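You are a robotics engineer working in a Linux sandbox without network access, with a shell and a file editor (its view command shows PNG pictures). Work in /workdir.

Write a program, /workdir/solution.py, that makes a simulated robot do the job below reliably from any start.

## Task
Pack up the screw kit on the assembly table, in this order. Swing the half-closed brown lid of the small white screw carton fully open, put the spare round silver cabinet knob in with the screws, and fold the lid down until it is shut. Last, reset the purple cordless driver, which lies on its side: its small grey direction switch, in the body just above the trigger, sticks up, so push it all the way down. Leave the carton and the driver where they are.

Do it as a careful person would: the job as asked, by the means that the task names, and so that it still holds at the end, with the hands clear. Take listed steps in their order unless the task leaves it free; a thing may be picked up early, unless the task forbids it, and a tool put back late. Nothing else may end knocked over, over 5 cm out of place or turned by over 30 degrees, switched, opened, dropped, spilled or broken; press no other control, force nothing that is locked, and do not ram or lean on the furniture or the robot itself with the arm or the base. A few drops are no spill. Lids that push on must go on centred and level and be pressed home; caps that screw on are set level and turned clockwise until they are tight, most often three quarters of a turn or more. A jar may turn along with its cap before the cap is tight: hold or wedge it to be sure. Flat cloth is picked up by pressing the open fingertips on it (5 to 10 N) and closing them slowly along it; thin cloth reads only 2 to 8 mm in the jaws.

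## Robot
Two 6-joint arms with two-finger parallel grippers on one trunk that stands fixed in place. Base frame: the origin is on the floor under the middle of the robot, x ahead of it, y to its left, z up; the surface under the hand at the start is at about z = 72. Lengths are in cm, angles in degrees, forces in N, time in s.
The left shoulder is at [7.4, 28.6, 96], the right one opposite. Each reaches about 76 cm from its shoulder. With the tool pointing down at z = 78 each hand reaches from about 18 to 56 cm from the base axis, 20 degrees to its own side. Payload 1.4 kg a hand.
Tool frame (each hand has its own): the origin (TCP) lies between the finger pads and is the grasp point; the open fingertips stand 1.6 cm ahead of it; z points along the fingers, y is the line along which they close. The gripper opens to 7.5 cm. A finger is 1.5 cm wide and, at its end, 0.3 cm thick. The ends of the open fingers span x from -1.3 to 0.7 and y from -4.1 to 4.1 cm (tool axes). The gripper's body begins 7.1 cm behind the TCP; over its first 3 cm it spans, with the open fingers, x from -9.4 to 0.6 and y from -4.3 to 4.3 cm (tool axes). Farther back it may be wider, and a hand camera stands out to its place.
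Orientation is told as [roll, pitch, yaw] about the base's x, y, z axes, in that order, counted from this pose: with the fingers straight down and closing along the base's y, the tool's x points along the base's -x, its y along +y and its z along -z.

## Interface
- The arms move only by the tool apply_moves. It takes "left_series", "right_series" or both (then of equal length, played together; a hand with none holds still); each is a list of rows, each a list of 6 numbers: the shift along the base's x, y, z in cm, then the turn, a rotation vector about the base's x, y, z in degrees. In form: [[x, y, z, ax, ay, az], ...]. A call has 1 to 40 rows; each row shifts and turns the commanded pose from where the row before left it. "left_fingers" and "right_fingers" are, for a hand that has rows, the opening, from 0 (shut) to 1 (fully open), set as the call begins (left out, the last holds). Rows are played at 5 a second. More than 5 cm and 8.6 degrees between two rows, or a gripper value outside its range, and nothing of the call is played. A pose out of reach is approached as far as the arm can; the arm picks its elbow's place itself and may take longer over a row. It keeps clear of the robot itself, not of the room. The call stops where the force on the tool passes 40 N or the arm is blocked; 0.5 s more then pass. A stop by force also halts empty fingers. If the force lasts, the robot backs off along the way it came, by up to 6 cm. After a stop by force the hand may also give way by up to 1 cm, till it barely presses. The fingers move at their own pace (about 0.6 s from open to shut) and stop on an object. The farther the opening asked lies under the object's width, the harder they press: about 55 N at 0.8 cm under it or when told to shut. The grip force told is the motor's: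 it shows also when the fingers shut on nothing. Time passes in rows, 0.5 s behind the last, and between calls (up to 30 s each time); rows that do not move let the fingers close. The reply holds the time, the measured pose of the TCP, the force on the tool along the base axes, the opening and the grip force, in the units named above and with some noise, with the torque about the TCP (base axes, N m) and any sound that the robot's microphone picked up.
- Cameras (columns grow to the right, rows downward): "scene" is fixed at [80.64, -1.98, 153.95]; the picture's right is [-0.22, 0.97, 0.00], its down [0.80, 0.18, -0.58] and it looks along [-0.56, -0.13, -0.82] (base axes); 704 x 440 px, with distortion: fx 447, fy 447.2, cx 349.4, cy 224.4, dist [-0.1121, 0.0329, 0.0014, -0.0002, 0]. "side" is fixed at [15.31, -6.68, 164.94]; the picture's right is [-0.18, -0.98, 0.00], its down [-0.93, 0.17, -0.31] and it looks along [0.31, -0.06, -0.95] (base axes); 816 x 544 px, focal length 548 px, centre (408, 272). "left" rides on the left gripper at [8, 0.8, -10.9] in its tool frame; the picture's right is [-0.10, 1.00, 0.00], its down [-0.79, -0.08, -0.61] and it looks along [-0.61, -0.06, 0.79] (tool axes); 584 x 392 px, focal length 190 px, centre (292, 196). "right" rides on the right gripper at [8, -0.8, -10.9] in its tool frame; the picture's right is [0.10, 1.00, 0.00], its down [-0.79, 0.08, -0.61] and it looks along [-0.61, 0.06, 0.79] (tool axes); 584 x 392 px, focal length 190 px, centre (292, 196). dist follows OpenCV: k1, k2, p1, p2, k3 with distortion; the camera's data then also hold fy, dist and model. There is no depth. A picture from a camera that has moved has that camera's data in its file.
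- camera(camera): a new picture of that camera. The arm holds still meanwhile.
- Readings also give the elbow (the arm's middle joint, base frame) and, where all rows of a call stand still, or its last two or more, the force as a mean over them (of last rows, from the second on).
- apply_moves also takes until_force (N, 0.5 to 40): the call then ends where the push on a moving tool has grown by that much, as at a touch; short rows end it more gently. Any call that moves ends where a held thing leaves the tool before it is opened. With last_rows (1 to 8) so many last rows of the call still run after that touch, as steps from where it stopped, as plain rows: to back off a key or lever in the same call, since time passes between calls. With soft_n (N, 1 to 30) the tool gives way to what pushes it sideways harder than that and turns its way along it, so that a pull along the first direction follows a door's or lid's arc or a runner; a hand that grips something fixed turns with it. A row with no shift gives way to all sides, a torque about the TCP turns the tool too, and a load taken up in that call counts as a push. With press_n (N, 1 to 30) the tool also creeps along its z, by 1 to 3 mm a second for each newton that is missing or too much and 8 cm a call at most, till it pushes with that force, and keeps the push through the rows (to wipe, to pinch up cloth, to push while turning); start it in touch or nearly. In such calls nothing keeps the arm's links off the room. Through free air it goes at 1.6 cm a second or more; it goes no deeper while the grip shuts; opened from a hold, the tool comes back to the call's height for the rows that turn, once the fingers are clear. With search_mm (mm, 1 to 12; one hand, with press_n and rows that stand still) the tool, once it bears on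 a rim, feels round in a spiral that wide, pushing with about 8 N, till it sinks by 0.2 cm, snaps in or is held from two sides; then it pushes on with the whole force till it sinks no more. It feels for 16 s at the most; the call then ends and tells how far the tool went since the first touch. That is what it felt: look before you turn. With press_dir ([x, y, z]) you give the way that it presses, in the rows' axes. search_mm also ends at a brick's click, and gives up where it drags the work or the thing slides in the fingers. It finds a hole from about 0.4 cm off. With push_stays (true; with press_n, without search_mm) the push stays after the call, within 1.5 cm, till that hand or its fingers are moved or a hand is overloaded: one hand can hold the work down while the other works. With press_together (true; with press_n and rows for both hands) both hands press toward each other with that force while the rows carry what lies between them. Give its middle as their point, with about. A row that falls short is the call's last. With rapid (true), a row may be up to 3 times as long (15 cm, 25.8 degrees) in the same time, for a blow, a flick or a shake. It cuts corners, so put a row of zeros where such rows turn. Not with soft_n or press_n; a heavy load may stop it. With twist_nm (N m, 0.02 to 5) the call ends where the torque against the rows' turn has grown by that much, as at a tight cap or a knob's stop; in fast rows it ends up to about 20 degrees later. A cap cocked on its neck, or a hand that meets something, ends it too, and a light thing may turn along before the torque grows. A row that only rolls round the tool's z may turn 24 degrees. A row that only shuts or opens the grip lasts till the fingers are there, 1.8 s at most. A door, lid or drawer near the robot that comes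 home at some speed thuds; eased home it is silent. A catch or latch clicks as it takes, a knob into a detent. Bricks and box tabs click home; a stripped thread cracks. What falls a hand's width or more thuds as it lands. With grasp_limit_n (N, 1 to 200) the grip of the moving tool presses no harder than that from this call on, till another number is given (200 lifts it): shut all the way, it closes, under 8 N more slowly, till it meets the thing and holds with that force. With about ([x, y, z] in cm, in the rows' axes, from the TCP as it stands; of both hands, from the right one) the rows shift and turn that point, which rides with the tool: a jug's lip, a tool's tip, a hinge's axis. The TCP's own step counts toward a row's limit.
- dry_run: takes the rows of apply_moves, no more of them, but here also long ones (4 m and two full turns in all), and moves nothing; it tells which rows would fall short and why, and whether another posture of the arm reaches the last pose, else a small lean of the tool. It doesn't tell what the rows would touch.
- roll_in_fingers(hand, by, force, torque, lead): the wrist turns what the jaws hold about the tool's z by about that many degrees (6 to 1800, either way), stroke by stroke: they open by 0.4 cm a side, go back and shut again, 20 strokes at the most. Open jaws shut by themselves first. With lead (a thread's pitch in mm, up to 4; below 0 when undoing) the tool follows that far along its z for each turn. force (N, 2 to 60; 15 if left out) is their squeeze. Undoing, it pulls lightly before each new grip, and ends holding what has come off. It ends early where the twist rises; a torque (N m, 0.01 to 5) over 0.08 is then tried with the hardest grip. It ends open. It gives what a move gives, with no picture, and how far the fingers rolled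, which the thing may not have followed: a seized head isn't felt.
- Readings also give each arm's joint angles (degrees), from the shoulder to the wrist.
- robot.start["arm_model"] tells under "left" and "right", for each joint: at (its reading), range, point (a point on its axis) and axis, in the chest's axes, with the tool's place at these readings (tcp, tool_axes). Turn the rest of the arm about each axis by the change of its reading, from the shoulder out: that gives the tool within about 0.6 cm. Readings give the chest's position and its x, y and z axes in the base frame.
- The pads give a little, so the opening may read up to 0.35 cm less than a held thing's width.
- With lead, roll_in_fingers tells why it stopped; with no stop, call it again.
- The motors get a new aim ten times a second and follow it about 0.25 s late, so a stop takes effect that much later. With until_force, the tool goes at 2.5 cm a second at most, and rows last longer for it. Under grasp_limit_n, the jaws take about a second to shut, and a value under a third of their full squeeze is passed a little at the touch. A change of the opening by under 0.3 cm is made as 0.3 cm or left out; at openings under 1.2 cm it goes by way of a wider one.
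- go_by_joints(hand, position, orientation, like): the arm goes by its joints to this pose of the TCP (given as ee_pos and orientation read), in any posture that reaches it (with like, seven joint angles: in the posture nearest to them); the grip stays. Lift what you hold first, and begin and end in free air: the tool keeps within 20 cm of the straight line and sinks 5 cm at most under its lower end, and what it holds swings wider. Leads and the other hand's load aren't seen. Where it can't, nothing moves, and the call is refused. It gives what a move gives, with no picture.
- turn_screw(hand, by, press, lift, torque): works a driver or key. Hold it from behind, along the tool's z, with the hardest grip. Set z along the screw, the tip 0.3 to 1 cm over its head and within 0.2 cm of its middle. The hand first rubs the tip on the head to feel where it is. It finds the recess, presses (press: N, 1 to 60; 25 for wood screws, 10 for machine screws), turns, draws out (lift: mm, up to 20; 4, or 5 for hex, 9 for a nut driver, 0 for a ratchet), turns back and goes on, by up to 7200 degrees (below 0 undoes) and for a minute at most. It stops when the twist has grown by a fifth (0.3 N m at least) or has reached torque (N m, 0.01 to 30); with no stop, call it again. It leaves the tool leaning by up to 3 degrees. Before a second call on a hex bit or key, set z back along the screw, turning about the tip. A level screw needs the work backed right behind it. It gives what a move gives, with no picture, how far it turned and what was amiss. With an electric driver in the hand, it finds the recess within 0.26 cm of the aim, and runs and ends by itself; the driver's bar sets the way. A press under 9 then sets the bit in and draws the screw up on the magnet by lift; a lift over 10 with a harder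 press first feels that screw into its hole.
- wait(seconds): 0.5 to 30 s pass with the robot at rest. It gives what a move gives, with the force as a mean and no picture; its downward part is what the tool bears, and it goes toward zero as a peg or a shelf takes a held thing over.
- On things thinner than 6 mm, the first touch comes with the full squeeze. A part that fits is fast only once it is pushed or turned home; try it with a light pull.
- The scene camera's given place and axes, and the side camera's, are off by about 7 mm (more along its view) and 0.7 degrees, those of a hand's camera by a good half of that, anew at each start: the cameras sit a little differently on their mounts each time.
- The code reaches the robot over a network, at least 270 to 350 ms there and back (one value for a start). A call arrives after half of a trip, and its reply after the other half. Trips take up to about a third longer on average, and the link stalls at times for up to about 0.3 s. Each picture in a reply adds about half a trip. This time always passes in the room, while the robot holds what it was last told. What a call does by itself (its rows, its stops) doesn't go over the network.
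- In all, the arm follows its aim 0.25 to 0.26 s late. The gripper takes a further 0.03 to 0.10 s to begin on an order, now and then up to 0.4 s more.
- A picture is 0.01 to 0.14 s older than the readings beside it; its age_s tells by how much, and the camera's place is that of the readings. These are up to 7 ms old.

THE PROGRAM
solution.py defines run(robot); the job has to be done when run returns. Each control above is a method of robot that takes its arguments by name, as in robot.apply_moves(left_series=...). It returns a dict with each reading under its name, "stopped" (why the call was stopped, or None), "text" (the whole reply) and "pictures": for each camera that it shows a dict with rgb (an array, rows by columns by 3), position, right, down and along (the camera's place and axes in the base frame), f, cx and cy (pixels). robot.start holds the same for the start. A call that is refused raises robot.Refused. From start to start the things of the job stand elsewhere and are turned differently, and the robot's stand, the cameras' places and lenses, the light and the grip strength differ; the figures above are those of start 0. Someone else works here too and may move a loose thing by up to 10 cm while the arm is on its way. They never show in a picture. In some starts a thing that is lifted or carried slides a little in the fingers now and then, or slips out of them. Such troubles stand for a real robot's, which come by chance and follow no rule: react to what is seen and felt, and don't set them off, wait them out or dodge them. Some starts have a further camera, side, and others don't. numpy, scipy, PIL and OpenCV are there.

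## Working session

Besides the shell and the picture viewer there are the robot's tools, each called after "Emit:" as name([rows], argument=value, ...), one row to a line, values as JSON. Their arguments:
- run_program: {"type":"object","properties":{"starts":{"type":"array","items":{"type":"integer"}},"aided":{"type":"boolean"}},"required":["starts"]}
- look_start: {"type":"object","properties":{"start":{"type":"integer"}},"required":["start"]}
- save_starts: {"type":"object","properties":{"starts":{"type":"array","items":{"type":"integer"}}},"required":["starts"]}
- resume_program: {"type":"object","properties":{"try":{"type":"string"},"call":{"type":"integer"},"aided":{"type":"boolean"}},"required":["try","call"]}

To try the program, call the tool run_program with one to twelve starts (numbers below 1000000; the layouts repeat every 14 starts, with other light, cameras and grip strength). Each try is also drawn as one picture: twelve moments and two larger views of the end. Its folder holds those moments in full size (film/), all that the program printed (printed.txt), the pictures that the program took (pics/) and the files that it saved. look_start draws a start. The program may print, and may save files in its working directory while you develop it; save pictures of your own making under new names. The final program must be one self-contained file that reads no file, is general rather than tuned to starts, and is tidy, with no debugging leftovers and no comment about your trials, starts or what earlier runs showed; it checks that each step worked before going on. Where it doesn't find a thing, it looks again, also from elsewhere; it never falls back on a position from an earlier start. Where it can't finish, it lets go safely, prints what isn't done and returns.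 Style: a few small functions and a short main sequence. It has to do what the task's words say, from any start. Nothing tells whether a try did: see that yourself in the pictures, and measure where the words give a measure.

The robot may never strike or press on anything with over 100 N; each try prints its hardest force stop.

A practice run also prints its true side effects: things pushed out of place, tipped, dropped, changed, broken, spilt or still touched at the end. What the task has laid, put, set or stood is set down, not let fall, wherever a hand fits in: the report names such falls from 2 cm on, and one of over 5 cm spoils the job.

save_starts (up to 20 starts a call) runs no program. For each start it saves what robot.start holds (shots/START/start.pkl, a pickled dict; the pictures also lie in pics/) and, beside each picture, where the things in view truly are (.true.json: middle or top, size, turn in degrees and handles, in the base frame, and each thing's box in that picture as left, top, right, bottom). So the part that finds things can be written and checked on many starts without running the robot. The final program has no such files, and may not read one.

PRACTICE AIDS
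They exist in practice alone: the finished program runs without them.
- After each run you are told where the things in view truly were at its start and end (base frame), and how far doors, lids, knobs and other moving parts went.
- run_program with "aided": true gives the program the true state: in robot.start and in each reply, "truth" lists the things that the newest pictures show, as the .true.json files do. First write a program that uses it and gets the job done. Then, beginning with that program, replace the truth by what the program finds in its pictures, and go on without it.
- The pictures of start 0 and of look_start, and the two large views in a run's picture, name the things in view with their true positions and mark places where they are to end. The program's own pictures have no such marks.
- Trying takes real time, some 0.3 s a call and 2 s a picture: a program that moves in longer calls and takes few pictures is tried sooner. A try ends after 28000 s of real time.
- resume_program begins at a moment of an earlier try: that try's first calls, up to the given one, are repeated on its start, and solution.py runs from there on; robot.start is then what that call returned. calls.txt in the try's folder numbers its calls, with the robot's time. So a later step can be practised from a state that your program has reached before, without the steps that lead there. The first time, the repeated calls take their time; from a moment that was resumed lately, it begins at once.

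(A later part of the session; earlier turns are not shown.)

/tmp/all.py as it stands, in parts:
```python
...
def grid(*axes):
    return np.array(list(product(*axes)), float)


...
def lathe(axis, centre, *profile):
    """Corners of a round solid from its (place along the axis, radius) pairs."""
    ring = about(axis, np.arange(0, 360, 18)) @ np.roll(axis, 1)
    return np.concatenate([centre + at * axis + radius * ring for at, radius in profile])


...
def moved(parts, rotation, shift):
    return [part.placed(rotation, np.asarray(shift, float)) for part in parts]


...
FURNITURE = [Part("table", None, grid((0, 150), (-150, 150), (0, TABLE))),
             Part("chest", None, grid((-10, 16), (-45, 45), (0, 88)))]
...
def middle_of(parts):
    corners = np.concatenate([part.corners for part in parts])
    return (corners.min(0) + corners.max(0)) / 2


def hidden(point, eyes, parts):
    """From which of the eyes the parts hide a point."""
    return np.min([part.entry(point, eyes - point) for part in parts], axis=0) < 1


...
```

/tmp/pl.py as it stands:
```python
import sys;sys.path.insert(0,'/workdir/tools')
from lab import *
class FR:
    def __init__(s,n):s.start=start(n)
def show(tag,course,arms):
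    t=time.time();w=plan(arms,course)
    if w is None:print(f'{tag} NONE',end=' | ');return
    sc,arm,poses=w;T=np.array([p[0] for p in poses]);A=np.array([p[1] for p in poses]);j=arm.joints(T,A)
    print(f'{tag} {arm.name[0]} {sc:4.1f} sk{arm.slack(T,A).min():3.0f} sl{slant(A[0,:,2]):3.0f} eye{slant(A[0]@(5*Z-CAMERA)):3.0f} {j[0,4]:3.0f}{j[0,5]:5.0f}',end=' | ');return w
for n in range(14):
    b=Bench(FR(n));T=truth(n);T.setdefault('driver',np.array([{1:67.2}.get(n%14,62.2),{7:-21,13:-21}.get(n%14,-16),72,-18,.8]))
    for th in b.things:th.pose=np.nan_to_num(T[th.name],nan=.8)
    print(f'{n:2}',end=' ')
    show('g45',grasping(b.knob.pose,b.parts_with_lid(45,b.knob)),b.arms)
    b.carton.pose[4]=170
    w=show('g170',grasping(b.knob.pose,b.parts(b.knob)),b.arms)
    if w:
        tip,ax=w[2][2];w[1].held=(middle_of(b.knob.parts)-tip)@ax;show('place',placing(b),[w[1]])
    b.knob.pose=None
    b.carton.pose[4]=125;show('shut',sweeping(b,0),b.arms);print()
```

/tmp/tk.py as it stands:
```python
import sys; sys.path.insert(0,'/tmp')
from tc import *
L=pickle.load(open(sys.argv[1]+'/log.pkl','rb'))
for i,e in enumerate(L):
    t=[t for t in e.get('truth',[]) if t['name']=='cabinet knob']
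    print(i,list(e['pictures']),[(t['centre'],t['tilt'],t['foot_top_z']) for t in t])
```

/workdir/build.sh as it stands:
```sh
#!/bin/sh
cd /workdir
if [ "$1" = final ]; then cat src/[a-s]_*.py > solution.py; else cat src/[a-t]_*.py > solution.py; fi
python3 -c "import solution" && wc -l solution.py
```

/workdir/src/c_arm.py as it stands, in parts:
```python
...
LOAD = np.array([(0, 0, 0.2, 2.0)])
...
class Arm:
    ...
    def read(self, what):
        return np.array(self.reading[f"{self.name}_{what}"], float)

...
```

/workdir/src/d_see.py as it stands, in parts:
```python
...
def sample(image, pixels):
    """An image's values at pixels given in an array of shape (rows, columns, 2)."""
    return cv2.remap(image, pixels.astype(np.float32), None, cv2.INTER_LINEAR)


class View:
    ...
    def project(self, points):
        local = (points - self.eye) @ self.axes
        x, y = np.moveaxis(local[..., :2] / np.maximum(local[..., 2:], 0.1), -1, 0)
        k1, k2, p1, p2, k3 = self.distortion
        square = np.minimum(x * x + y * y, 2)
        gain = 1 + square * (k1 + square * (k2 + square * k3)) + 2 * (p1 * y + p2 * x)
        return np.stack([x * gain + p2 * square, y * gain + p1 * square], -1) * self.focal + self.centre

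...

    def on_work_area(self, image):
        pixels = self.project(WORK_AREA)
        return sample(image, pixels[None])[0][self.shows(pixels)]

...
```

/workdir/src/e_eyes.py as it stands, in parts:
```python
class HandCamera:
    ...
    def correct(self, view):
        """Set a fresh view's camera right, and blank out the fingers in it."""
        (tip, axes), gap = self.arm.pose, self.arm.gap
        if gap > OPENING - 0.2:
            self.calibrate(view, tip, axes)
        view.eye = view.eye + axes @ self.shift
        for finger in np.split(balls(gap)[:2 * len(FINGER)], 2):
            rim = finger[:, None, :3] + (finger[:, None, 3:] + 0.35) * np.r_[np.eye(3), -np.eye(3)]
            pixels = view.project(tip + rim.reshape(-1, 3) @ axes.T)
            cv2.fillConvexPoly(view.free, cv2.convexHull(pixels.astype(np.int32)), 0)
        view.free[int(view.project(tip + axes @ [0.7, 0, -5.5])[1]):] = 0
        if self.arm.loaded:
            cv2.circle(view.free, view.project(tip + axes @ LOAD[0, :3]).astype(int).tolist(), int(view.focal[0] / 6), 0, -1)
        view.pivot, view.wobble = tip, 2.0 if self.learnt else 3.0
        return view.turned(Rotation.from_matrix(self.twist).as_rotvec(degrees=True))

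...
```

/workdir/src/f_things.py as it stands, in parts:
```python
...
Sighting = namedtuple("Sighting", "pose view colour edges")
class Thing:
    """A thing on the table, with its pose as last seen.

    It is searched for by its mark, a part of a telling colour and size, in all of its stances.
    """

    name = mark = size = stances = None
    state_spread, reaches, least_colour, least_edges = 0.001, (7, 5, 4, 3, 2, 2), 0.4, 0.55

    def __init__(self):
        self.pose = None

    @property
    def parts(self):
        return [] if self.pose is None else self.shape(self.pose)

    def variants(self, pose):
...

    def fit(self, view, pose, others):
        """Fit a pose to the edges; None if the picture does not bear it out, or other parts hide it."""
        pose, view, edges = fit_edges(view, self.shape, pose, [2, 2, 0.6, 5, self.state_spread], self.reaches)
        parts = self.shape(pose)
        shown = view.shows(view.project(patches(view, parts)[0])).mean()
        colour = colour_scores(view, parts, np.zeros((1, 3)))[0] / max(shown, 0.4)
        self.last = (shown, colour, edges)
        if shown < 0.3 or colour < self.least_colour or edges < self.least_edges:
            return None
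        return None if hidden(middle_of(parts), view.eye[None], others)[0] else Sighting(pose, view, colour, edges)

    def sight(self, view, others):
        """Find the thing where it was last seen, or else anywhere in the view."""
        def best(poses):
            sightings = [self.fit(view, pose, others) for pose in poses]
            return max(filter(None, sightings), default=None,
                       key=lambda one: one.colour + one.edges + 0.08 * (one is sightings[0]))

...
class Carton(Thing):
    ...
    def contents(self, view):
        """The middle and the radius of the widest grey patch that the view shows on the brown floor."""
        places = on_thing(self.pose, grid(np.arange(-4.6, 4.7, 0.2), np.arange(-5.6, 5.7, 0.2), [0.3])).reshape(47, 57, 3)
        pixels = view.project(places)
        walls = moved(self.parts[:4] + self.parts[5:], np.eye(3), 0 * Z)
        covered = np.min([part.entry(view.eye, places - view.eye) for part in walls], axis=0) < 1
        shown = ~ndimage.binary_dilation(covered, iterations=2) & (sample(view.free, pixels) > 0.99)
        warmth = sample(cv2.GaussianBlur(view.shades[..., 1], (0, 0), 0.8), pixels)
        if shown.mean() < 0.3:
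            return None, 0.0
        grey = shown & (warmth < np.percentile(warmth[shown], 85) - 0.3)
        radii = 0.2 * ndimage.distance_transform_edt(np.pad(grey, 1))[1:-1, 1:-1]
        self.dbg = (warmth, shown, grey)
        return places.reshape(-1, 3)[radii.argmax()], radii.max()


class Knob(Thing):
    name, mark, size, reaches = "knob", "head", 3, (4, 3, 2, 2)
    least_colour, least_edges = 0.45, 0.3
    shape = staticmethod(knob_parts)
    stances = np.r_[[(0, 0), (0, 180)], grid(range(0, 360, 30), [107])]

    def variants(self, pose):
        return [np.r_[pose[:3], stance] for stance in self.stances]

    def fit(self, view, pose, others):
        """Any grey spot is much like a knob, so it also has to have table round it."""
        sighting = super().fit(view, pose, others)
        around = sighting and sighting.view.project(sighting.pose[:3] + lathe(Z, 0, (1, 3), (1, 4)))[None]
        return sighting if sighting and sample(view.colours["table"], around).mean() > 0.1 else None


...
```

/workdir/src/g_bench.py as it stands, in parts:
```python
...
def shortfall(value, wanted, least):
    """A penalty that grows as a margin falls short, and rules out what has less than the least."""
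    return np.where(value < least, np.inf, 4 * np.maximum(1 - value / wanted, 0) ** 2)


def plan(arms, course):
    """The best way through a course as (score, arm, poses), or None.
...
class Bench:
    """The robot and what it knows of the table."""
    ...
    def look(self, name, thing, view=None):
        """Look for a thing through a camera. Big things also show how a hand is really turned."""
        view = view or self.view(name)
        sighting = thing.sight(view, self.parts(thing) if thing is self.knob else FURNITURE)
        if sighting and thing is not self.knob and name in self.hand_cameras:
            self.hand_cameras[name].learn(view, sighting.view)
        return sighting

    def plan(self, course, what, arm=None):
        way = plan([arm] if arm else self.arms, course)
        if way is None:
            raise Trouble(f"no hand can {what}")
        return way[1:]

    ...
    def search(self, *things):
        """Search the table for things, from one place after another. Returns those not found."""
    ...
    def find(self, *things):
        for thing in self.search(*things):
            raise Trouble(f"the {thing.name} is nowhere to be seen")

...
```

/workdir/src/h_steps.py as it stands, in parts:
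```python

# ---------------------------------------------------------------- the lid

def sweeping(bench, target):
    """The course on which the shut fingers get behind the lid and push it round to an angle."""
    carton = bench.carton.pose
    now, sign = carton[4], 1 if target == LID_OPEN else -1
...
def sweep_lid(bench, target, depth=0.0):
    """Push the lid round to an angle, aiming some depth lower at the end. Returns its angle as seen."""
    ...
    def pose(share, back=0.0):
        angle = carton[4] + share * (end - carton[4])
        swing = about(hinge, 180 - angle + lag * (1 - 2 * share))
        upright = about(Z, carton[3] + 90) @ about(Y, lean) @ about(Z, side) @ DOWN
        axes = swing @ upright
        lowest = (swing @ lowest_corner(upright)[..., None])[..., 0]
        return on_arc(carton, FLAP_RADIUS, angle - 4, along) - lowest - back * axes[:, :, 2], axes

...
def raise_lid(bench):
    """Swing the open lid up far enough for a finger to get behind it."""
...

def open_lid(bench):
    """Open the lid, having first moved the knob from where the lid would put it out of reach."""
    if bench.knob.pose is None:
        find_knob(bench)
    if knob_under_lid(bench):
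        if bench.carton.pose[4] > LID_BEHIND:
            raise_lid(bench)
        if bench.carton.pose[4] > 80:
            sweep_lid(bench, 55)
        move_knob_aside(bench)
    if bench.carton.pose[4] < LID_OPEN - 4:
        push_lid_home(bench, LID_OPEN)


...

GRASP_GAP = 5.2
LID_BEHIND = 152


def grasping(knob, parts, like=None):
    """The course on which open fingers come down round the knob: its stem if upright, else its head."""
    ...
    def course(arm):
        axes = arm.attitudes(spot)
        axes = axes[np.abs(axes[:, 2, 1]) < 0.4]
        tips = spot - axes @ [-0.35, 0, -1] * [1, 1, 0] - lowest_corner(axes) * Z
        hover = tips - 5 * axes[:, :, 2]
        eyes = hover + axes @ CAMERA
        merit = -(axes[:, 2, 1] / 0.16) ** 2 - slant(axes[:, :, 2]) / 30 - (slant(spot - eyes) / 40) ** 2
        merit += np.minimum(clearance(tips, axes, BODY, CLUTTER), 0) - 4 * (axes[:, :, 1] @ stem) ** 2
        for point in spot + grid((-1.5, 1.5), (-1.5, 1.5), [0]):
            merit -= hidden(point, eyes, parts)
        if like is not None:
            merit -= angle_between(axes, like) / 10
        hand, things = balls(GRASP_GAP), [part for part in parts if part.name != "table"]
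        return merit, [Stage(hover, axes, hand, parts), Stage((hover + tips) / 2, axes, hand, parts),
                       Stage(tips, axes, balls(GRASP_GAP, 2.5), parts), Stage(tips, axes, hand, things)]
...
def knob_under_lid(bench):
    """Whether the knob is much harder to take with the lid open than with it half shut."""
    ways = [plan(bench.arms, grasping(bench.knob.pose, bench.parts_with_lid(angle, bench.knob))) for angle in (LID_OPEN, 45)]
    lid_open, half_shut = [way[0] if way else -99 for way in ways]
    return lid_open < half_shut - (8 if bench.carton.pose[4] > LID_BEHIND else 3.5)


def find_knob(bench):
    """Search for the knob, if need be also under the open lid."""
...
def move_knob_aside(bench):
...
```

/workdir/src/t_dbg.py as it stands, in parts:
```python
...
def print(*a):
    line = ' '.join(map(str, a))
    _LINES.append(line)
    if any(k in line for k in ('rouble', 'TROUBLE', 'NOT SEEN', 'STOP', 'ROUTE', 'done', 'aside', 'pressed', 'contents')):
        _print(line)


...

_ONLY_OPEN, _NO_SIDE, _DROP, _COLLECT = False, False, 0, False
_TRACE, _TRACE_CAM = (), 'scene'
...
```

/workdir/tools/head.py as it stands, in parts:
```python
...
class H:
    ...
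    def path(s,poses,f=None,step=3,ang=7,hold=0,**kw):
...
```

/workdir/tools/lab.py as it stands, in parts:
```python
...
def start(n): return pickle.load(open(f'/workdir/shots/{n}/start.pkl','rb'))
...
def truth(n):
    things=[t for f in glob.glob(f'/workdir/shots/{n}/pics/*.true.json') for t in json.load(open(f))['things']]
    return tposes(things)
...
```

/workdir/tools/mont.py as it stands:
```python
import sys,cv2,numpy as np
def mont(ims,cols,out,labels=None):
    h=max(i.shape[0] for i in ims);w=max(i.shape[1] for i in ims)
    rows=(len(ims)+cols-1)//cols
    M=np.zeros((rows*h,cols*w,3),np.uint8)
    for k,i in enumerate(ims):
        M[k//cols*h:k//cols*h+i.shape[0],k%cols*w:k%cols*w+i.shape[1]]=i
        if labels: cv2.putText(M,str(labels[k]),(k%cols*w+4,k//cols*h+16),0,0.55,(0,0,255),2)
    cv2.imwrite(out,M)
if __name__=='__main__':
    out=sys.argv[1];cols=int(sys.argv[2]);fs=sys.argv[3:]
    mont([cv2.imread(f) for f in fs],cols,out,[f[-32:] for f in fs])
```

```bash
cd /workdir && python3 - <<'E'
import re
def sub(fn,a,b):
    s=open(fn).read(); assert s.count(a)==1,(fn,a,s.count(a)); open(fn,'w').write(s.replace(a,b))
sub('src/d_see.py','''    def on_work_area(self, image):''','''    def blank(self, corners, margin):
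        """Leave out what a convex solid and a margin round it cover."""
        rim = (corners[:, None] + np.reshape(margin, (-1, 1, 1)) * np.r_[np.eye(3), -np.eye(3)]).reshape(-1, 3)
        if ((rim - self.eye) @ self.axes[:, 2]).min() > 1:
            cv2.fillConvexPoly(self.free, cv2.convexHull(self.project(rim).astype(np.int32)), 0)

    def without(self, parts):
        view = copy.copy(self)
        view.free = self.free.copy()
        for part in parts:
            view.blank(part.corners, 0.5)
        view.colours = {name: colour * view.free for name, colour in self.colours.items()}
        return view

    def mean(self, colour, points):
        """How surely those of some points that the view shows have a colour."""
        pixels = self.project(points)[None]
        return sample(self.colours[colour], pixels).sum() / max(sample(self.free, pixels).sum(), 0.35 * len(points))

    def on_work_area(self, image):''')
sub('src/d_see.py','''            rim = finger[:, None, :3] + (finger[:, None, 3:] + 0.35) * np.r_[np.eye(3), -np.eye(3)]
            pixels = view.project(tip + rim.reshape(-1, 3) @ axes.T)
            cv2.fillConvexPoly(view.free, cv2.convexHull(pixels.astype(np.int32)), 0)
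''','''            view.blank(tip + finger[:, :3] @ axes.T, finger[:, 3] + 0.35)
''')
sub('src/d_see.py','''            cv2.circle(view.free, view.project(tip + axes @ LOAD[0, :3]).astype(int).tolist(), int(view.focal[0] / 6), 0, -1)
''','''            view.blank(tip + lathe(Z, 0, (0, 2)) @ view.axes.T, 0.5)
''')
sub('src/f_things.py','''    state_spread, reaches, least_colour, least_edges = 0.001, (7, 5, 4, 3, 2, 2), 0.4, 0.55
''','''    state_spread, reaches = 0.001, (7, 5, 4, 3, 2, 2)
    least_shown, least_colour, least_edges = 0.3, 0.4, 0.55
''')
sub('src/f_things.py','''    def fit(self, view, pose, others):
        """Fit a pose to the edges; None if the picture does not bear it out, or other parts hide it."""''','''    def fit(self, view, pose):
        """Fit a pose to the edges; None if the picture does not bear it out."""''')
sub('src/f_things.py','''        if shown < 0.3 or colour < self.least_colour or edges < self.least_edges:
            return None
        return None if hidden(middle_of(parts), view.eye[None], others)[0] else Sighting(pose, view, colour, edges)

    def sight(self, view, others):''','''        if shown < self.least_shown or colour < self.least_colour or edges < self.least_edges:
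            return None
        return Sighting(pose, view, colour, edges)

    def sight(self, view):''')
sub('src/f_things.py','self.fit(view, pose, others) for','self.fit(view, pose) for')
sub('src/f_things.py','least_colour, least_edges = 0.45, 0.3','least_shown, least_colour, least_edges = 0.55, 0.45, 0.3')
sub('src/f_things.py','''    def fit(self, view, pose, others):
        """Any grey spot is much like a knob, so it also has to have table round it."""
        sighting = super().fit(view, pose, others)
        around = sighting and sighting.view.project(sighting.pose[:3] + lathe(Z, 0, (1, 3), (1, 4)))[None]
        return sighting if sighting and sample(view.colours["table"], around).mean() > 0.1 else None
''','''    def fit(self, view, pose):
        """Any grey spot is much like a knob, so it also has to have table round it."""
        sighting, around = super().fit(view, pose), lathe(Z, 0, (1, 3), (1, 4), (1, 5))
        return sighting if sighting and sighting.view.mean("table", sighting.pose[:3] + around) > 0.65 else None
''')
sub('src/f_things.py','walls = moved(self.parts[:4] + self.parts[5:], np.eye(3), 0 * Z)','walls = [part for part in self.parts if part.name != "floor"]')
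sub('src/f_things.py','        self.dbg = (warmth, shown, grey)\n','')
sub('src/g_bench.py','''        sighting = thing.sight(view, self.parts(thing) if thing is self.knob else FURNITURE)
        if sighting and thing is not self.knob and name in self.hand_cameras:''','''        if thing is self.knob:
            return thing.sight(view.without(self.carton.parts + self.driver.parts))
        sighting = thing.sight(view)
        if sighting and name in self.hand_cameras:''')
sub('src/h_steps.py','''        for point in spot + grid((-1.5, 1.5), (-1.5, 1.5), [0]):
            merit -= hidden(point, eyes, parts)
''','''        covered = sum(hidden(point, eyes, parts) for point in spot + lathe(Z, 0, (0, 2.2))[::4])
        merit -= shortfall(5 - covered, 5, 3) * 6
''')
sub('src/h_steps.py','''def open_lid(bench):
    """Open the lid, having first moved the knob from where the lid would put it out of reach."""
    if bench.knob.pose is None:
        find_knob(bench)
    if knob_under_lid(bench):
        if bench.carton.pose[4] > LID_BEHIND:
            raise_lid(bench)
        if bench.carton.pose[4] > 80:
            sweep_lid(bench, 55)
        move_knob_aside(bench)
''','''def half_shut_lid(bench):
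    """Bring the lid to where it overhangs no part of the table."""
    if bench.carton.pose[4] > LID_BEHIND:
        raise_lid(bench)
    if bench.carton.pose[4] > 80:
        sweep_lid(bench, 55)


def open_lid(bench):
    """Open the lid, having first moved the knob from where the lid would hide it or bar the way."""
    if bench.knob.pose is None and bench.search(bench.knob):
        half_shut_lid(bench)
        bench.find(bench.knob)
    if knob_under_lid(bench):
        half_shut_lid(bench)
        move_knob_aside(bench)
''')
s=open('src/h_steps.py').read()
s=re.sub(r'def find_knob\(bench\):.*?\n\n\n(?=def check_hold)','',s,flags=re.S)
s=s.replace('GRASP_GAP = 5.2\nLID_BEHIND = 152\n','GRASP_GAP = 5.2\n')
s=s.replace('# ---------------------------------------------------------------- the lid\n','# ---------------------------------------------------------------- the lid\n\nLID_BEHIND = 152  # Beyond this angle no finger gets behind the lid.\n\n')
open('src/h_steps.py','w').write(s)
E
./build.sh && time python3 /tmp/pl.py
```

```text
1480 solution.py
 0 g45 r -0.8 sk  9 sl 22 eye  3 -22  107 | g170 r -0.8 sk  9 sl 22 eye  3 -22  107 | place r -1.5 sk 33 sl  0 eye 25  -0  -28 | shut r -0.0 sk 28 sl 22 eye 35  22   18 | 
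 1 g45 r -12.3 sk 12 sl 55 eye 80  -0   -0 | g170 r -12.3 sk 12 sl 55 eye 80  -0   -0 | place r -2.3 sk 12 sl 27 eye 51  11   41 | shut l -0.1 sk 20 sl 14 eye 15 -13   73 | 
 2 g45 l -0.8 sk  9 sl 22 eye  3  22 -107 | g170 l -0.8 sk  9 sl 22 eye  3  22 -107 | place l -1.6 sk 24 sl  0 eye 25  -0   48 | shut r -0.0 sk 22 sl 22 eye 35  22   11 | 
 3 g45 l -0.8 sk  9 sl 22 eye  3 -22  107 | g170 l -0.8 sk  9 sl 22 eye  3 -22  107 | place l -3.4 sk  8 sl 25 eye 49  -0   20 | shut l -0.0 sk  8 sl 18 eye 15 -15   85 | 
 4 g45 l -0.4 sk 23 sl  0 eye 25  -0    0 | g170 l -2.8 sk 12 sl 30 eye  7 -27   71 | place l -1.2 sk 18 sl 10 eye 34  10  100 | shut l -0.0 sk  8 sl 21 eye 10 -20   46 | 
 5 g45 l -1.0 sk  8 sl 25 eye  3 -23  107 | g170 l -1.8 sk  7 sl 25 eye  8 -23   97 | place l -3.3 sk  9 sl 25 eye 49  -0   20 | shut l -0.0 sk  9 sl 18 eye 15 -15   85 | 
 6 g45 r -4.0 sk 17 sl 40 eye 65   0    0 | g170 r -4.0 sk 17 sl 40 eye 65   0    0 | place r -2.7 sk 18 sl 27 eye 51 -10  -31 | shut r -0.2 sk 13 sl 18 eye 15  16  -84 | 
 7 g45 r -2.6 sk  6 sl 11 eye 15  11  -81 | g170 r -1.5 sk 10 sl 14 eye 39 -10  -51 | place r -1.1 sk 25 sl  0 eye 25  -0  -47 | shut r -0.0 sk 43 sl 18 eye 27  16  -39 | 
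 8 g45 r -3.0 sk  9 sl 31 eye 56  11   22 | g170 r -3.0 sk  9 sl 31 eye 56  11   22 | place r -1.1 sk 26 sl  0 eye 25  -0  -19 | shut l -0.0 sk 38 sl 18 eye 27 -15   47 | 
 9 g45 l -5.3 sk  4 sl 27 eye 17 -13  113 | g170 NONE | shut l -0.2 sk 13 sl 22 eye 25 -18   65 | 
10 g45 l -0.8 sk  9 sl 22 eye  3  22 -107 | g170 l -0.8 sk  9 sl 22 eye  3  22 -107 | place l -1.8 sk  9 sl 14 eye 31 -10   27 | shut l -0.0 sk 14 sl 18 eye 27  15  -46 | 
11 g45 l -0.4 sk 30 sl  0 eye 25  -0  -75 | g170 l -0.4 sk 30 sl  0 eye 25  -0  -75 | place l -1.8 sk 13 sl 27 eye 48  10   60 | shut r -3.8 sk  7 sl 18 eye 35  -8  -94 | 
12 g45 l -0.9 sk  7 sl 22 eye  3 -22  107 | g170 l -0.9 sk  7 sl 22 eye  3 -22  107 | place l -1.2 sk 36 sl  5 eye 30   0    0 | shut r -0.1 sk 13 sl 11 eye 14  11  -82 | 
13 g45 l -1.0 sk  8 sl 25 eye  3 -23  107 | g170 l -1.0 sk  8 sl 25 eye  3 -23  107 | place l -1.2 sk 18 sl 10 eye 34  10  100 | shut l -0.0 sk 10 sl 21 eye 30 -20  -11 | Traceback (most recent call last):
  File "<stdin>", line 24, in <module>
  File "<stdin>", line 3, in sub
AssertionError: ('src/d_see.py', '            rim = finger[:, None, :3] + (finger[:, None, 3:] + 0.35) * np.r_[np.eye(3), -np.eye(3)]\n            pixels = view.project(tip + rim.reshape(-1, 3) @ axes.T)\n            cv2.fillConvexPoly(view.free, cv2.convexHull(pixels.astype(np.int32)), 0)\n', 0)

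real	0m15.039s
user	0m20.332s
sys	0m0.300s
```

```bash
cd /workdir && cat > /tmp/ed.py <<'E'
import re,glob
def sub(a,b):
    hits=[fn for fn in glob.glob('/workdir/src/*.py') if a in open(fn).read()]
    assert len(hits)==1,(hits,a)
    s=open(hits[0]).read(); assert s.count(a)==1,(a,s.count(a)); open(hits[0],'w').write(s.replace(a,b))
E
python3 - <<'E'
import sys; sys.path.insert(0,'/tmp')
from ed import *
sub('''            rim = finger[:, None, :3] + (finger[:, None, 3:] + 0.35) * np.r_[np.eye(3), -np.eye(3)]
            pixels = view.project(tip + rim.reshape(-1, 3) @ axes.T)
            cv2.fillConvexPoly(view.free, cv2.convexHull(pixels.astype(np.int32)), 0)
''','''            view.blank(tip + finger[:, :3] @ axes.T, finger[:, 3] + 0.35)
''')
sub('''            cv2.circle(view.free, view.project(tip + axes @ LOAD[0, :3]).astype(int).tolist(), int(view.focal[0] / 6), 0, -1)
''','''            view.blank(tip + lathe(Z, 0, (0, 2)) @ view.axes.T, 0.5)
''')
sub('''    state_spread, reaches, least_colour, least_edges = 0.001, (7, 5, 4, 3, 2, 2), 0.4, 0.55
''','''    state_spread, reaches = 0.001, (7, 5, 4, 3, 2, 2)
    least_shown, least_colour, least_edges = 0.3, 0.4, 0.55
''')
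sub('''    def fit(self, view, pose, others):
        """Fit a pose to the edges; None if the picture does not bear it out, or other parts hide it."""''','''    def fit(self, view, pose):
        """Fit a pose to the edges; None if the picture does not bear it out."""''')
sub('''        if shown < 0.3 or colour < self.least_colour or edges < self.least_edges:
            return None
        return None if hidden(middle_of(parts), view.eye[None], others)[0] else Sighting(pose, view, colour, edges)

    def sight(self, view, others):''','''        if shown < self.least_shown or colour < self.least_colour or edges < self.least_edges:
            return None
        return Sighting(pose, view, colour, edges)

    def sight(self, view):''')
sub('self.fit(view, pose, others) for','self.fit(view, pose) for')
sub('least_colour, least_edges = 0.45, 0.3','least_shown, least_colour, least_edges = 0.55, 0.45, 0.3')
sub('''    def fit(self, view, pose, others):
        """Any grey spot is much like a knob, so it also has to have table round it."""
        sighting = super().fit(view, pose, others)
        around = sighting and sighting.view.project(sighting.pose[:3] + lathe(Z, 0, (1, 3), (1, 4)))[None]
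        return sighting if sighting and sample(view.colours["table"], around).mean() > 0.1 else None
''','''    def fit(self, view, pose):
        """Any grey spot is much like a knob, so it also has to have table round it."""
        sighting, around = super().fit(view, pose), lathe(Z, 0, (1, 3), (1, 4), (1, 5))
        return sighting if sighting and sighting.view.mean("table", sighting.pose[:3] + around) > 0.65 else None
''')
sub('walls = moved(self.parts[:4] + self.parts[5:], np.eye(3), 0 * Z)','walls = [part for part in self.parts if part.name != "floor"]')
sub('        self.dbg = (warmth, shown, grey)\n','')
sub('''        sighting = thing.sight(view, self.parts(thing) if thing is self.knob else FURNITURE)
        if sighting and thing is not self.knob and name in self.hand_cameras:''','''        if thing is self.knob:
            return thing.sight(view.without(self.carton.parts + self.driver.parts))
        sighting = thing.sight(view)
        if sighting and name in self.hand_cameras:''')
sub('''        for point in spot + grid((-1.5, 1.5), (-1.5, 1.5), [0]):
            merit -= hidden(point, eyes, parts)
''','''        covered = sum(hidden(point, eyes, parts) for point in spot + lathe(Z, 0, (0, 2.2))[::4])
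        merit -= np.where(covered > 2, np.inf, 1.5 * covered)
''')
sub('''def open_lid(bench):
    """Open the lid, having first moved the knob from where the lid would put it out of reach."""
    if bench.knob.pose is None:
        find_knob(bench)
    if knob_under_lid(bench):
        if bench.carton.pose[4] > LID_BEHIND:
            raise_lid(bench)
        if bench.carton.pose[4] > 80:
            sweep_lid(bench, 55)
        move_knob_aside(bench)
''','''def half_shut_lid(bench):
    """Bring the lid to where it overhangs no part of the table."""
    if bench.carton.pose[4] > LID_BEHIND:
        raise_lid(bench)
    if bench.carton.pose[4] > 80:
        sweep_lid(bench, 55)


def open_lid(bench):
    """Open the lid, having first moved the knob from where the lid would hide it or bar the way."""
    if bench.knob.pose is None and bench.search(bench.knob):
        half_shut_lid(bench)
        bench.find(bench.knob)
    if knob_under_lid(bench):
        half_shut_lid(bench)
        move_knob_aside(bench)
''')
s=open('src/h_steps.py').read()
s=re.sub(r'def find_knob\(bench\):.*?\n\n\n(?=def check_hold)','',s,flags=re.S)
s=s.replace('GRASP_GAP = 5.2\nLID_BEHIND = 152\n','GRASP_GAP = 5.2\n')
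s=s.replace('# ---------------------------------------------------------------- the lid\n','# ---------------------------------------------------------------- the lid\n\nLID_BEHIND = 152  # Beyond this angle no finger gets behind the lid.\n\n')
open('src/h_steps.py','w').write(s)
E
./build.sh && time python3 /tmp/pl.py | cut -c1-100
```

```text
1477 solution.py
 0 g45 r -0.8 sk  9 sl 22 eye  3 -22  107 | g170 r -0.8 sk  9 sl 22 eye  3 -22  107 | place r -1.5 s
 1 g45 r -12.3 sk 12 sl 55 eye 80  -0   -0 | g170 r -12.3 sk 12 sl 55 eye 80  -0   -0 | place r -2.3
 2 g45 l -0.8 sk  9 sl 22 eye  3  22 -107 | g170 l -0.8 sk  9 sl 22 eye  3  22 -107 | place l -1.6 s
 3 g45 l -0.8 sk  9 sl 22 eye  3 -22  107 | g170 l -0.8 sk  9 sl 22 eye  3 -22  107 | place l -3.4 s
 4 g45 l -0.4 sk 25 sl  0 eye 25  -0   37 | g170 l -3.9 sk 14 sl 40 eye 15 -37   64 | place l -1.5 s
 5 g45 l -1.0 sk  8 sl 25 eye  3 -23  107 | g170 l -1.8 sk  7 sl 25 eye  8 -23   97 | place l -3.3 s
 6 g45 r -4.0 sk 17 sl 40 eye 65   0    0 | g170 r -4.0 sk 17 sl 40 eye 65   0    0 | place r -2.7 s
 7 g45 r -2.6 sk  6 sl 11 eye 15  11  -81 | g170 r -1.5 sk 10 sl 14 eye 39 -10  -51 | place r -1.1 s
 8 g45 r -3.0 sk  9 sl 31 eye 56  11   22 | g170 r -3.0 sk  9 sl 31 eye 56  11   22 | place r -1.1 s
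 9 g45 l -5.3 sk  4 sl 27 eye 17 -13  113 | g170 NONE | shut l -0.2 sk 13 sl 22 eye 25 -18   65 | 
10 g45 l -0.8 sk  9 sl 22 eye  3  22 -107 | g170 l -0.8 sk  9 sl 22 eye  3  22 -107 | place l -1.8 s
11 g45 l -0.4 sk 30 sl  0 eye 25  -0  -75 | g170 l -0.4 sk 30 sl  0 eye 25  -0  -75 | place l -1.8 s
12 g45 l -0.9 sk  7 sl 22 eye  3 -22  107 | g170 l -0.9 sk  7 sl 22 eye  3 -22  107 | place l -1.2 s
13 g45 l -1.0 sk  8 sl 25 eye  3 -23  107 | g170 l -1.0 sk  8 sl 25 eye  3 -23  107 | place l -1.2 s
real	0m15.037s
user	0m20.770s
sys	0m0.403s
```

```bash
cd /workdir && cat > /tmp/rm.py <<'E'
import sys;sys.path.insert(0,'/workdir/tools')
from lab import *
class FR:
    def __init__(s,n):s.start=start(n)
b=Bench(FR(1));T=truth(1)
for y in range(24,-13,-4):
    print(f'{y:4}',end=' ')
    for x in range(62,82,2):
        w=plan(b.arms,grasping(np.array([x,y,72,0,0.]),FURNITURE)); print(f'{w[0]:6.1f}' if w else '     -',end='')
    print()
E
python3 /tmp/rm.py; grep -h -i "moved\|someone" runs/0*/printed.txt | head; ls runs/018*/
```

```text
  24   -0.8  -1.0  -1.7  -3.2  -4.0  -5.8  -7.8 -12.7     -     -
  20   -0.8  -1.0  -1.9  -3.3  -4.0  -5.8  -8.1 -15.5     -     -
  16   -1.0  -1.7  -3.2  -4.0  -5.5  -7.8 -12.3     -     -     -
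  12   -1.0  -1.7  -3.3  -4.0  -5.8  -7.8 -13.0     -     -     -
   8   -1.7  -3.2  -4.0  -5.8  -7.8 -12.3     -     -     -     -
   4   -3.2  -4.0  -4.9  -6.9 -10.3 -17.3     -     -     -     -
   0   -4.0  -4.4  -6.2  -8.7 -15.3     -     -     -     -     -
  -4   -3.2  -4.0  -4.9  -6.9 -10.2 -17.2     -     -     -     -
  -8   -1.7  -3.2  -4.0  -5.8  -7.8 -12.3     -     -     -     -
 -12   -1.0  -1.7  -3.3  -4.0  -5.8  -7.8 -13.0     -     -     -
runs/018_start106/:
calls.txt
debug.txt
film
film.png
log.pkl
moves.pkl
pics
printed.txt
solution.py

runs/018_start108/:
calls.txt
debug.txt
film
film.png
log.pkl
moves.pkl
pics
printed.txt
solution.py
```

```bash
cd /workdir && python3 - <<'E'
import sys; sys.path.insert(0,'/tmp')
from ed import *
sub("('rouble', 'TROUBLE', 'NOT SEEN', 'STOP', 'ROUTE', 'done', 'aside', 'pressed', 'contents')","('rouble', 'TROUBLE', 'STOP', 'done', 'aside', 'pressed', 'contents')")
sub("= False, False, 0, False","= False, False, 0.5, False")
E
./build.sh
```

```text
1477 solution.py
```

Emit:
run_program(starts=[103,11,4,5], aided=true)

```text
start 103: the program ran to its end; ended at 1091 s after 246 calls; force stops 0; side effects: screw carton tipped; confirmat tipped; confirmat tipped; confirmat tipped; confirmat tipped; spilled 57 ml or g; picture: runs/024_start103/film.png
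truly, at the start (base frame, cm): carton lid middle [45.6, -9.6, 83.1], turned to 39.8 degrees (shut 0.0, open 170.0); cabinet knob middle [57.6, 3.2, 73.3], turned -168.0 degrees; open screw carton middle [45.5, -10.4, 75.7], turned 84.0 degrees; cordless driver direction switch middle [62.2, -16.0, 75.5], slid to 0.8 (shut 0.0, open 0.8); carcass screw middle [43.4, -11.0, 72.8], turned 86.0 degrees; carcass screw middle [47.5, -11.6, 72.8], turned 90.0 degrees; carcass screw middle [45.5, -9.0, 72.8], turned 82.0 degrees; carcass screw middle [50.0, -9.9, 72.8], turned 91.0 degrees; battery pack middle [59.0, -29.7, 75.7], turned -18.0 degrees; cordless driver middle [63.5, -19.2, 75.2], turned -18.0 degrees; battery release button middle [64.5, -31.7, 75.7], turned to -0.0 degrees (shut 0.0, open 10.0); cordless driver trigger middle [64.4, -18.3, 75.1], slid to -0.0 (shut 0.0, open 0.8)
truly, at the end (base frame, cm): carton lid middle [44.6, 6.1, 72.2], turned to 91.0 degrees (shut 0.0, open 170.0); cabinet knob middle [77.1, 6.8, 73.3], turned 3.0 degrees; open screw carton middle [45.9, -3.2, 77.1], turned 98.0 degrees; cordless driver direction switch middle [62.2, -16.0, 75.5], slid to 0.8 (shut 0.0, open 0.8)
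truly, parts that move: carton lid turns from 0 (shut) to 170 (open) degrees: 39.8 at the start, 39.8 to 170 on the way, 91 at the end; cordless driver direction switch slides from 0 (shut) to 8 (open) mm: 8 at the start, 8 to 8 on the way, 8 at the end; battery release button turns from 0 (shut) to 10 (open) degrees: -0 at the start, -0 to -0 on the way, -0 at the end; cordless driver trigger slides from 0 (shut) to 8 (open) mm: -0 at the start, -0 to -0 on the way, -0 at the end; cordless driver chuck turns from 0 (shut) to 360 (open) degrees: -0 at the start, -0 to -0 on the way, -0 at the end
Trouble: the knob is gone from its place.
   contents 0.4
   contents 0.4
move_knob_aside 585.8
Trouble: the left hand was held up on its way.
Trouble: the carton is nowhere to be seen.
Trouble: the carton is nowhere to be seen.
Not done: put the knob in, shut the lid, reset the switch.

start 11: the program ran to its end; ended at 368 s after 123 calls; force stops 0; side effects: none; picture: runs/024_start11/film.png
truly, at the start (base frame, cm): carton lid middle [44.9, -11.9, 83.1], turned to 39.8 degrees (shut 0.0, open 170.0); cabinet knob middle [46.5, 8.3, 73.3], turned 146.0 degrees; open screw carton middle [44.1, -12.1, 75.7], turned 11.0 degrees; cordless driver direction switch middle [62.2, -16.0, 75.5], slid to 0.8 (shut 0.0, open 0.8); carcass screw middle [41.9, -8.2, 72.8], turned 18.0 degrees; carcass screw middle [42.8, -10.3, 72.8], turned 13.0 degrees; carcass screw middle [45.9, -16.2, 72.8], turned 19.0 degrees; carcass screw middle [45.4, -11.7, 72.8], turned 9.0 degrees; battery pack middle [59.0, -29.8, 75.7], turned -18.0 degrees
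truly, at the end (base frame, cm): carton lid middle [42.7, -12.1, 79.6], turned to -0.0 degrees (shut 0.0, open 170.0); cabinet knob middle [43.4, -15.5, 74.1], turned 19.0 degrees; open screw carton middle [43.2, -12.0, 75.7], turned 9.0 degrees; cordless driver direction switch middle [62.2, -16.1, 74.7], slid to -0.0 (shut 0.0, open 0.8)
truly, parts that move: carton lid turns from 0 (shut) to 170 (open) degrees: 39.8 at the start, -0 to 170 on the way, -0 at the end; cordless driver direction switch slides from 0 (shut) to 8 (open) mm: 8 at the start, -0 to 8 on the way, -0 at the end; cordless driver trigger slides from 0 (shut) to 8 (open) mm: -0 at the start, -0 to -0 on the way, -0 at the end; battery release button turns from 0 (shut) to 10 (open) degrees: -0 at the start, -0 to -0 on the way, -0 at the end; cordless driver chuck turns from 0 (shut) to 360 (open) degrees: -0 at the start, -0 to -0 on the way, -0 at the end
Trouble: the left hand was held up on its way.
   contents 0.5656854249492381
   contents 0.4
   contents 1.4560219778561037
   pressed [ 0.05 -0.   -0.05] [-0.  0. 12.]
All done.

start 4: the program ran to its end; ended at 288 s after 88 calls; force stops 0; side effects: stray knob was dropped, not set down; cabinet knob was let fall 8 cm into its place; picture: runs/024_start4/film.png
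truly, at the start (base frame, cm): carton lid middle [40.6, 1.4, 83.1], turned to 39.8 degrees (shut 0.0, open 170.0); cabinet knob middle [48.4, 13.1, 73.3], turned -68.0 degrees; open screw carton middle [40.2, 0.7, 75.7], turned 61.0 degrees; cordless driver direction switch middle [62.2, -16.0, 75.5], slid to 0.8 (shut 0.0, open 0.8); carcass screw middle [35.8, 1.6, 72.8], turned 68.0 degrees; carcass screw middle [38.0, 1.0, 72.8], turned 63.0 degrees; carcass screw middle [40.7, 2.0, 72.8], turned 59.0 degrees; carcass screw middle [41.6, -1.1, 72.8], turned 67.0 degrees; carcass screw middle [44.5, -0.6, 72.8], turned 68.0 degrees; battery pack middle [59.0, -29.7, 75.7], turned -18.0 degrees; cordless driver middle [63.5, -19.2, 75.2], turned -18.0 degrees; cordless driver trigger middle [64.4, -18.3, 75.1], slid to -0.0 (shut 0.0, open 0.8)
truly, at the end (base frame, cm): carton lid middle [45.2, 9.9, 80.6], turned to 170.0 degrees (shut 0.0, open 170.0); cabinet knob middle [56.3, 11.6, 73.3], turned -164.0 degrees; open screw carton middle [40.3, 0.8, 75.7], turned 62.0 degrees; cordless driver direction switch middle [62.2, -16.0, 75.5], slid to 0.8 (shut 0.0, open 0.8)
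truly, parts that move: carton lid turns from 0 (shut) to 170 (open) degrees: 39.8 at the start, 39.8 to 170 on the way, 170 at the end; cordless driver direction switch slides from 0 (shut) to 8 (open) mm: 8 at the start, 8 to 8 on the way, 8 at the end; cordless driver trigger slides from 0 (shut) to 8 (open) mm: -0 at the start, -0 to -0 on the way, -0 at the end; cordless driver chuck turns from 0 (shut) to 360 (open) degrees: -0 at the start, -0 to -0 on the way, -0 at the end
Trouble: the left hand was held up on its way.
   contents 0.4
   contents 0.4
  STOP left stopped in row 7 (left hand): the held thing left the tool; the commanded pose is now the measured one | []
Trouble: the knob is not in the fingers.
   contents 0.4
   contents 0.4
  STOP left stopped in row 6 (left hand): the held thing left the tool; the commanded pose is now the measured one | []
Trouble: the left hand was held up on its way.
   contents 0.4
   contents 0.4
  STOP left stopped in row 7 (left hand): the held thing left the tool; the commanded pose is now the measured one | []
Trouble: the knob is not in the fingers.
Not done: put the knob in, shut the lid, reset the switch.

start 5: the program ran to its end; ended at 316 s after 105 calls; force stops 0; side effects: none; picture: runs/024_start5/film.png
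truly, at the start (base frame, cm): carton lid middle [45.6, -9.6, 83.1], turned to 39.8 degrees (shut 0.0, open 170.0); cabinet knob middle [57.6, 3.2, 73.3], turned -168.0 degrees; open screw carton middle [45.5, -10.4, 75.7], turned 84.0 degrees; cordless driver direction switch middle [62.2, -16.0, 75.5], slid to 0.8 (shut 0.0, open 0.8); carcass screw middle [41.1, -11.3, 72.8], turned 90.0 degrees; carcass screw middle [43.4, -11.0, 72.8], turned 86.0 degrees; carcass screw middle [47.5, -11.6, 72.8], turned 90.0 degrees; carcass screw middle [45.5, -9.1, 72.8], turned 82.0 degrees; battery pack middle [59.0, -29.8, 75.7], turned -18.0 degrees; cordless driver middle [63.4, -19.2, 75.2], turned -18.0 degrees; battery release button middle [64.5, -31.8, 75.7], turned to -0.0 degrees (shut 0.0, open 10.0); cordless driver trigger middle [64.4, -18.4, 75.1], slid to -0.0 (shut 0.0, open 0.8)
truly, at the end (base frame, cm): carton lid middle [45.7, -10.7, 79.6], turned to -0.0 degrees (shut 0.0, open 170.0); cabinet knob middle [48.9, -10.5, 73.7], turned 115.0 degrees; open screw carton middle [45.7, -10.2, 75.7], turned 85.0 degrees; cordless driver direction switch middle [62.2, -16.1, 74.7], slid to -0.0 (shut 0.0, open 0.8)
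truly, parts that move: carton lid turns from 0 (shut) to 170 (open) degrees: 39.8 at the start, -0 to 170 on the way, -0 at the end; cordless driver direction switch slides from 0 (shut) to 8 (open) mm: 8 at the start, -0 to 8 on the way, -0 at the end; battery release button turns from 0 (shut) to 10 (open) degrees: -0 at the start, -0 to -0 on the way, -0 at the end; cordless driver trigger slides from 0 (shut) to 8 (open) mm: -0 at the start, -0 to -0 on the way, -0 at the end; cordless driver chuck turns from 0 (shut) to 360 (open) degrees: -0 at the start, -0 to -0 on the way, -0 at the end
Trouble: the left hand was held up on its way.
   contents 0.447213595499958
   contents 0.447213595499958
   contents 1.4142135623730951
   pressed [ 0.01  0.06 -0.07] [-1. -0. 13.]
All done.
```

```bash
cd /workdir && cat runs/024_start4/debug.txt | grep -v "carton\|driver" | cut -c1-150; python3 /tmp/tk.py runs/024_start4 | awk 'NR>3' | cut -c1-90 | uniq -f2; cat /tmp/mv.py
```

```text
cameras ['scene', 'right', 'left', 'side']
  #1 scene knob [47.7 14.1 72.  -2.  -0. ] c0.71 e0.85 err [-0.7  1.   0.  -2.  -0. ]
sweep_lid 10.9
pack_knob 47.8
pick_knob 47.8
  #4 left knob [48.6 13.2 71.9 -4.2 -0. ] c0.83 e0.90 err [ 0.2  0.1 -0.1 -4.2 -0. ]
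  ROUTE -1.8961367388885046
Trouble: the left hand was held up on its way.
let_go 78.7
pack_knob 95.4
knob_packed 95.4
   contents 0.4
   contents 0.4
  #9 scene knob [63.7 17.5 72.   1.9  0. ] c0.69 e0.86 err [-0.5  0.9  0.   1.9  0. ]
pick_knob 123.1
  #10 left knob [64.5 16.8 72.  -2.3 -0. ] c0.81 e0.89 err [ 0.3  0.2 -0.  -2.3 -0. ]
  STOP left stopped in row 7 (left hand): the held thing left the tool; the commanded pose is now the measured one | []
Trouble: the knob is not in the fingers.
let_go 146.6
pack_knob 164.7
knob_packed 164.7
   contents 0.4
   contents 0.4
  #15 scene knob [62.6 18.  72.  -4.1 -0. ] c0.69 e0.86 err [-0.6  0.8  0.  -4.1 -0. ]
pick_knob 191.9
  #16 left knob [63.4 17.2 72.  -4.1 -0. ] c0.82 e0.89 err [ 0.2  0.   0.  -4.1 -0. ]
  STOP left stopped in row 6 (left hand): the held thing left the tool; the commanded pose is now the measured one | []
Trouble: the left hand was held up on its way.
let_go 213.3
pack_knob 230.1
knob_packed 230.1
   contents 0.4
   contents 0.4
  #21 scene knob [ 54.3  13.4  72.    0.6 107. ] c0.61 e0.76 err [-1.   0.9  1.1  0.6  0. ]
pick_knob 257.4
  #22 left knob [ 55.7  12.7  71.6 238.3 107. ] c0.72 e0.51 err [   0.4    0.2    0.7 -121.7   -0. ]
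  STOP left stopped in row 7 (left hand): the held thing left the tool; the commanded pose is now the measured one | []
Trouble: the knob is not in the fingers.
let_go 278.9
Not done: put the knob in, shut the lid, reset the switch.
3 ['left'] [([48.4, 13.1, 73.3], 0, [72.0, 74.7])]
5 ['scene'] [([64.2, 16.6, 73.3], 0, [72.0, 74.7])]
11 ['scene'] [([63.2, 17.2, 73.3], 0, [72.0, 74.7])]
17 ['scene'] [([55.3, 12.5, 73.3], 107, [70.9, 75.6])]
import pickle,sys,numpy as np
np.set_printoptions(precision=1,suppress=True,linewidth=200)
M=pickle.load(open(sys.argv[1]+'/moves.pkl','rb'))
t0,t1=float(sys.argv[2]),float(sys.argv[3])
for m in M:
    if t0<=m['t']<=t1 and (len(sys.argv)<5 or 'truth' in m):
        print(f"{m['t']:6.1f} {m['step'][:10]:10s} {m['arm'][0]} n{m['n']:2d} at",m['pose'][0],'err',(m['pose'][0]-m['goal'][0]) if m['goal'] else '',f"gap {m['gap']:.1f} F",m['F'].round(0),m.get('truth') or '', 'STOP' if m['stopped'] else '')
```

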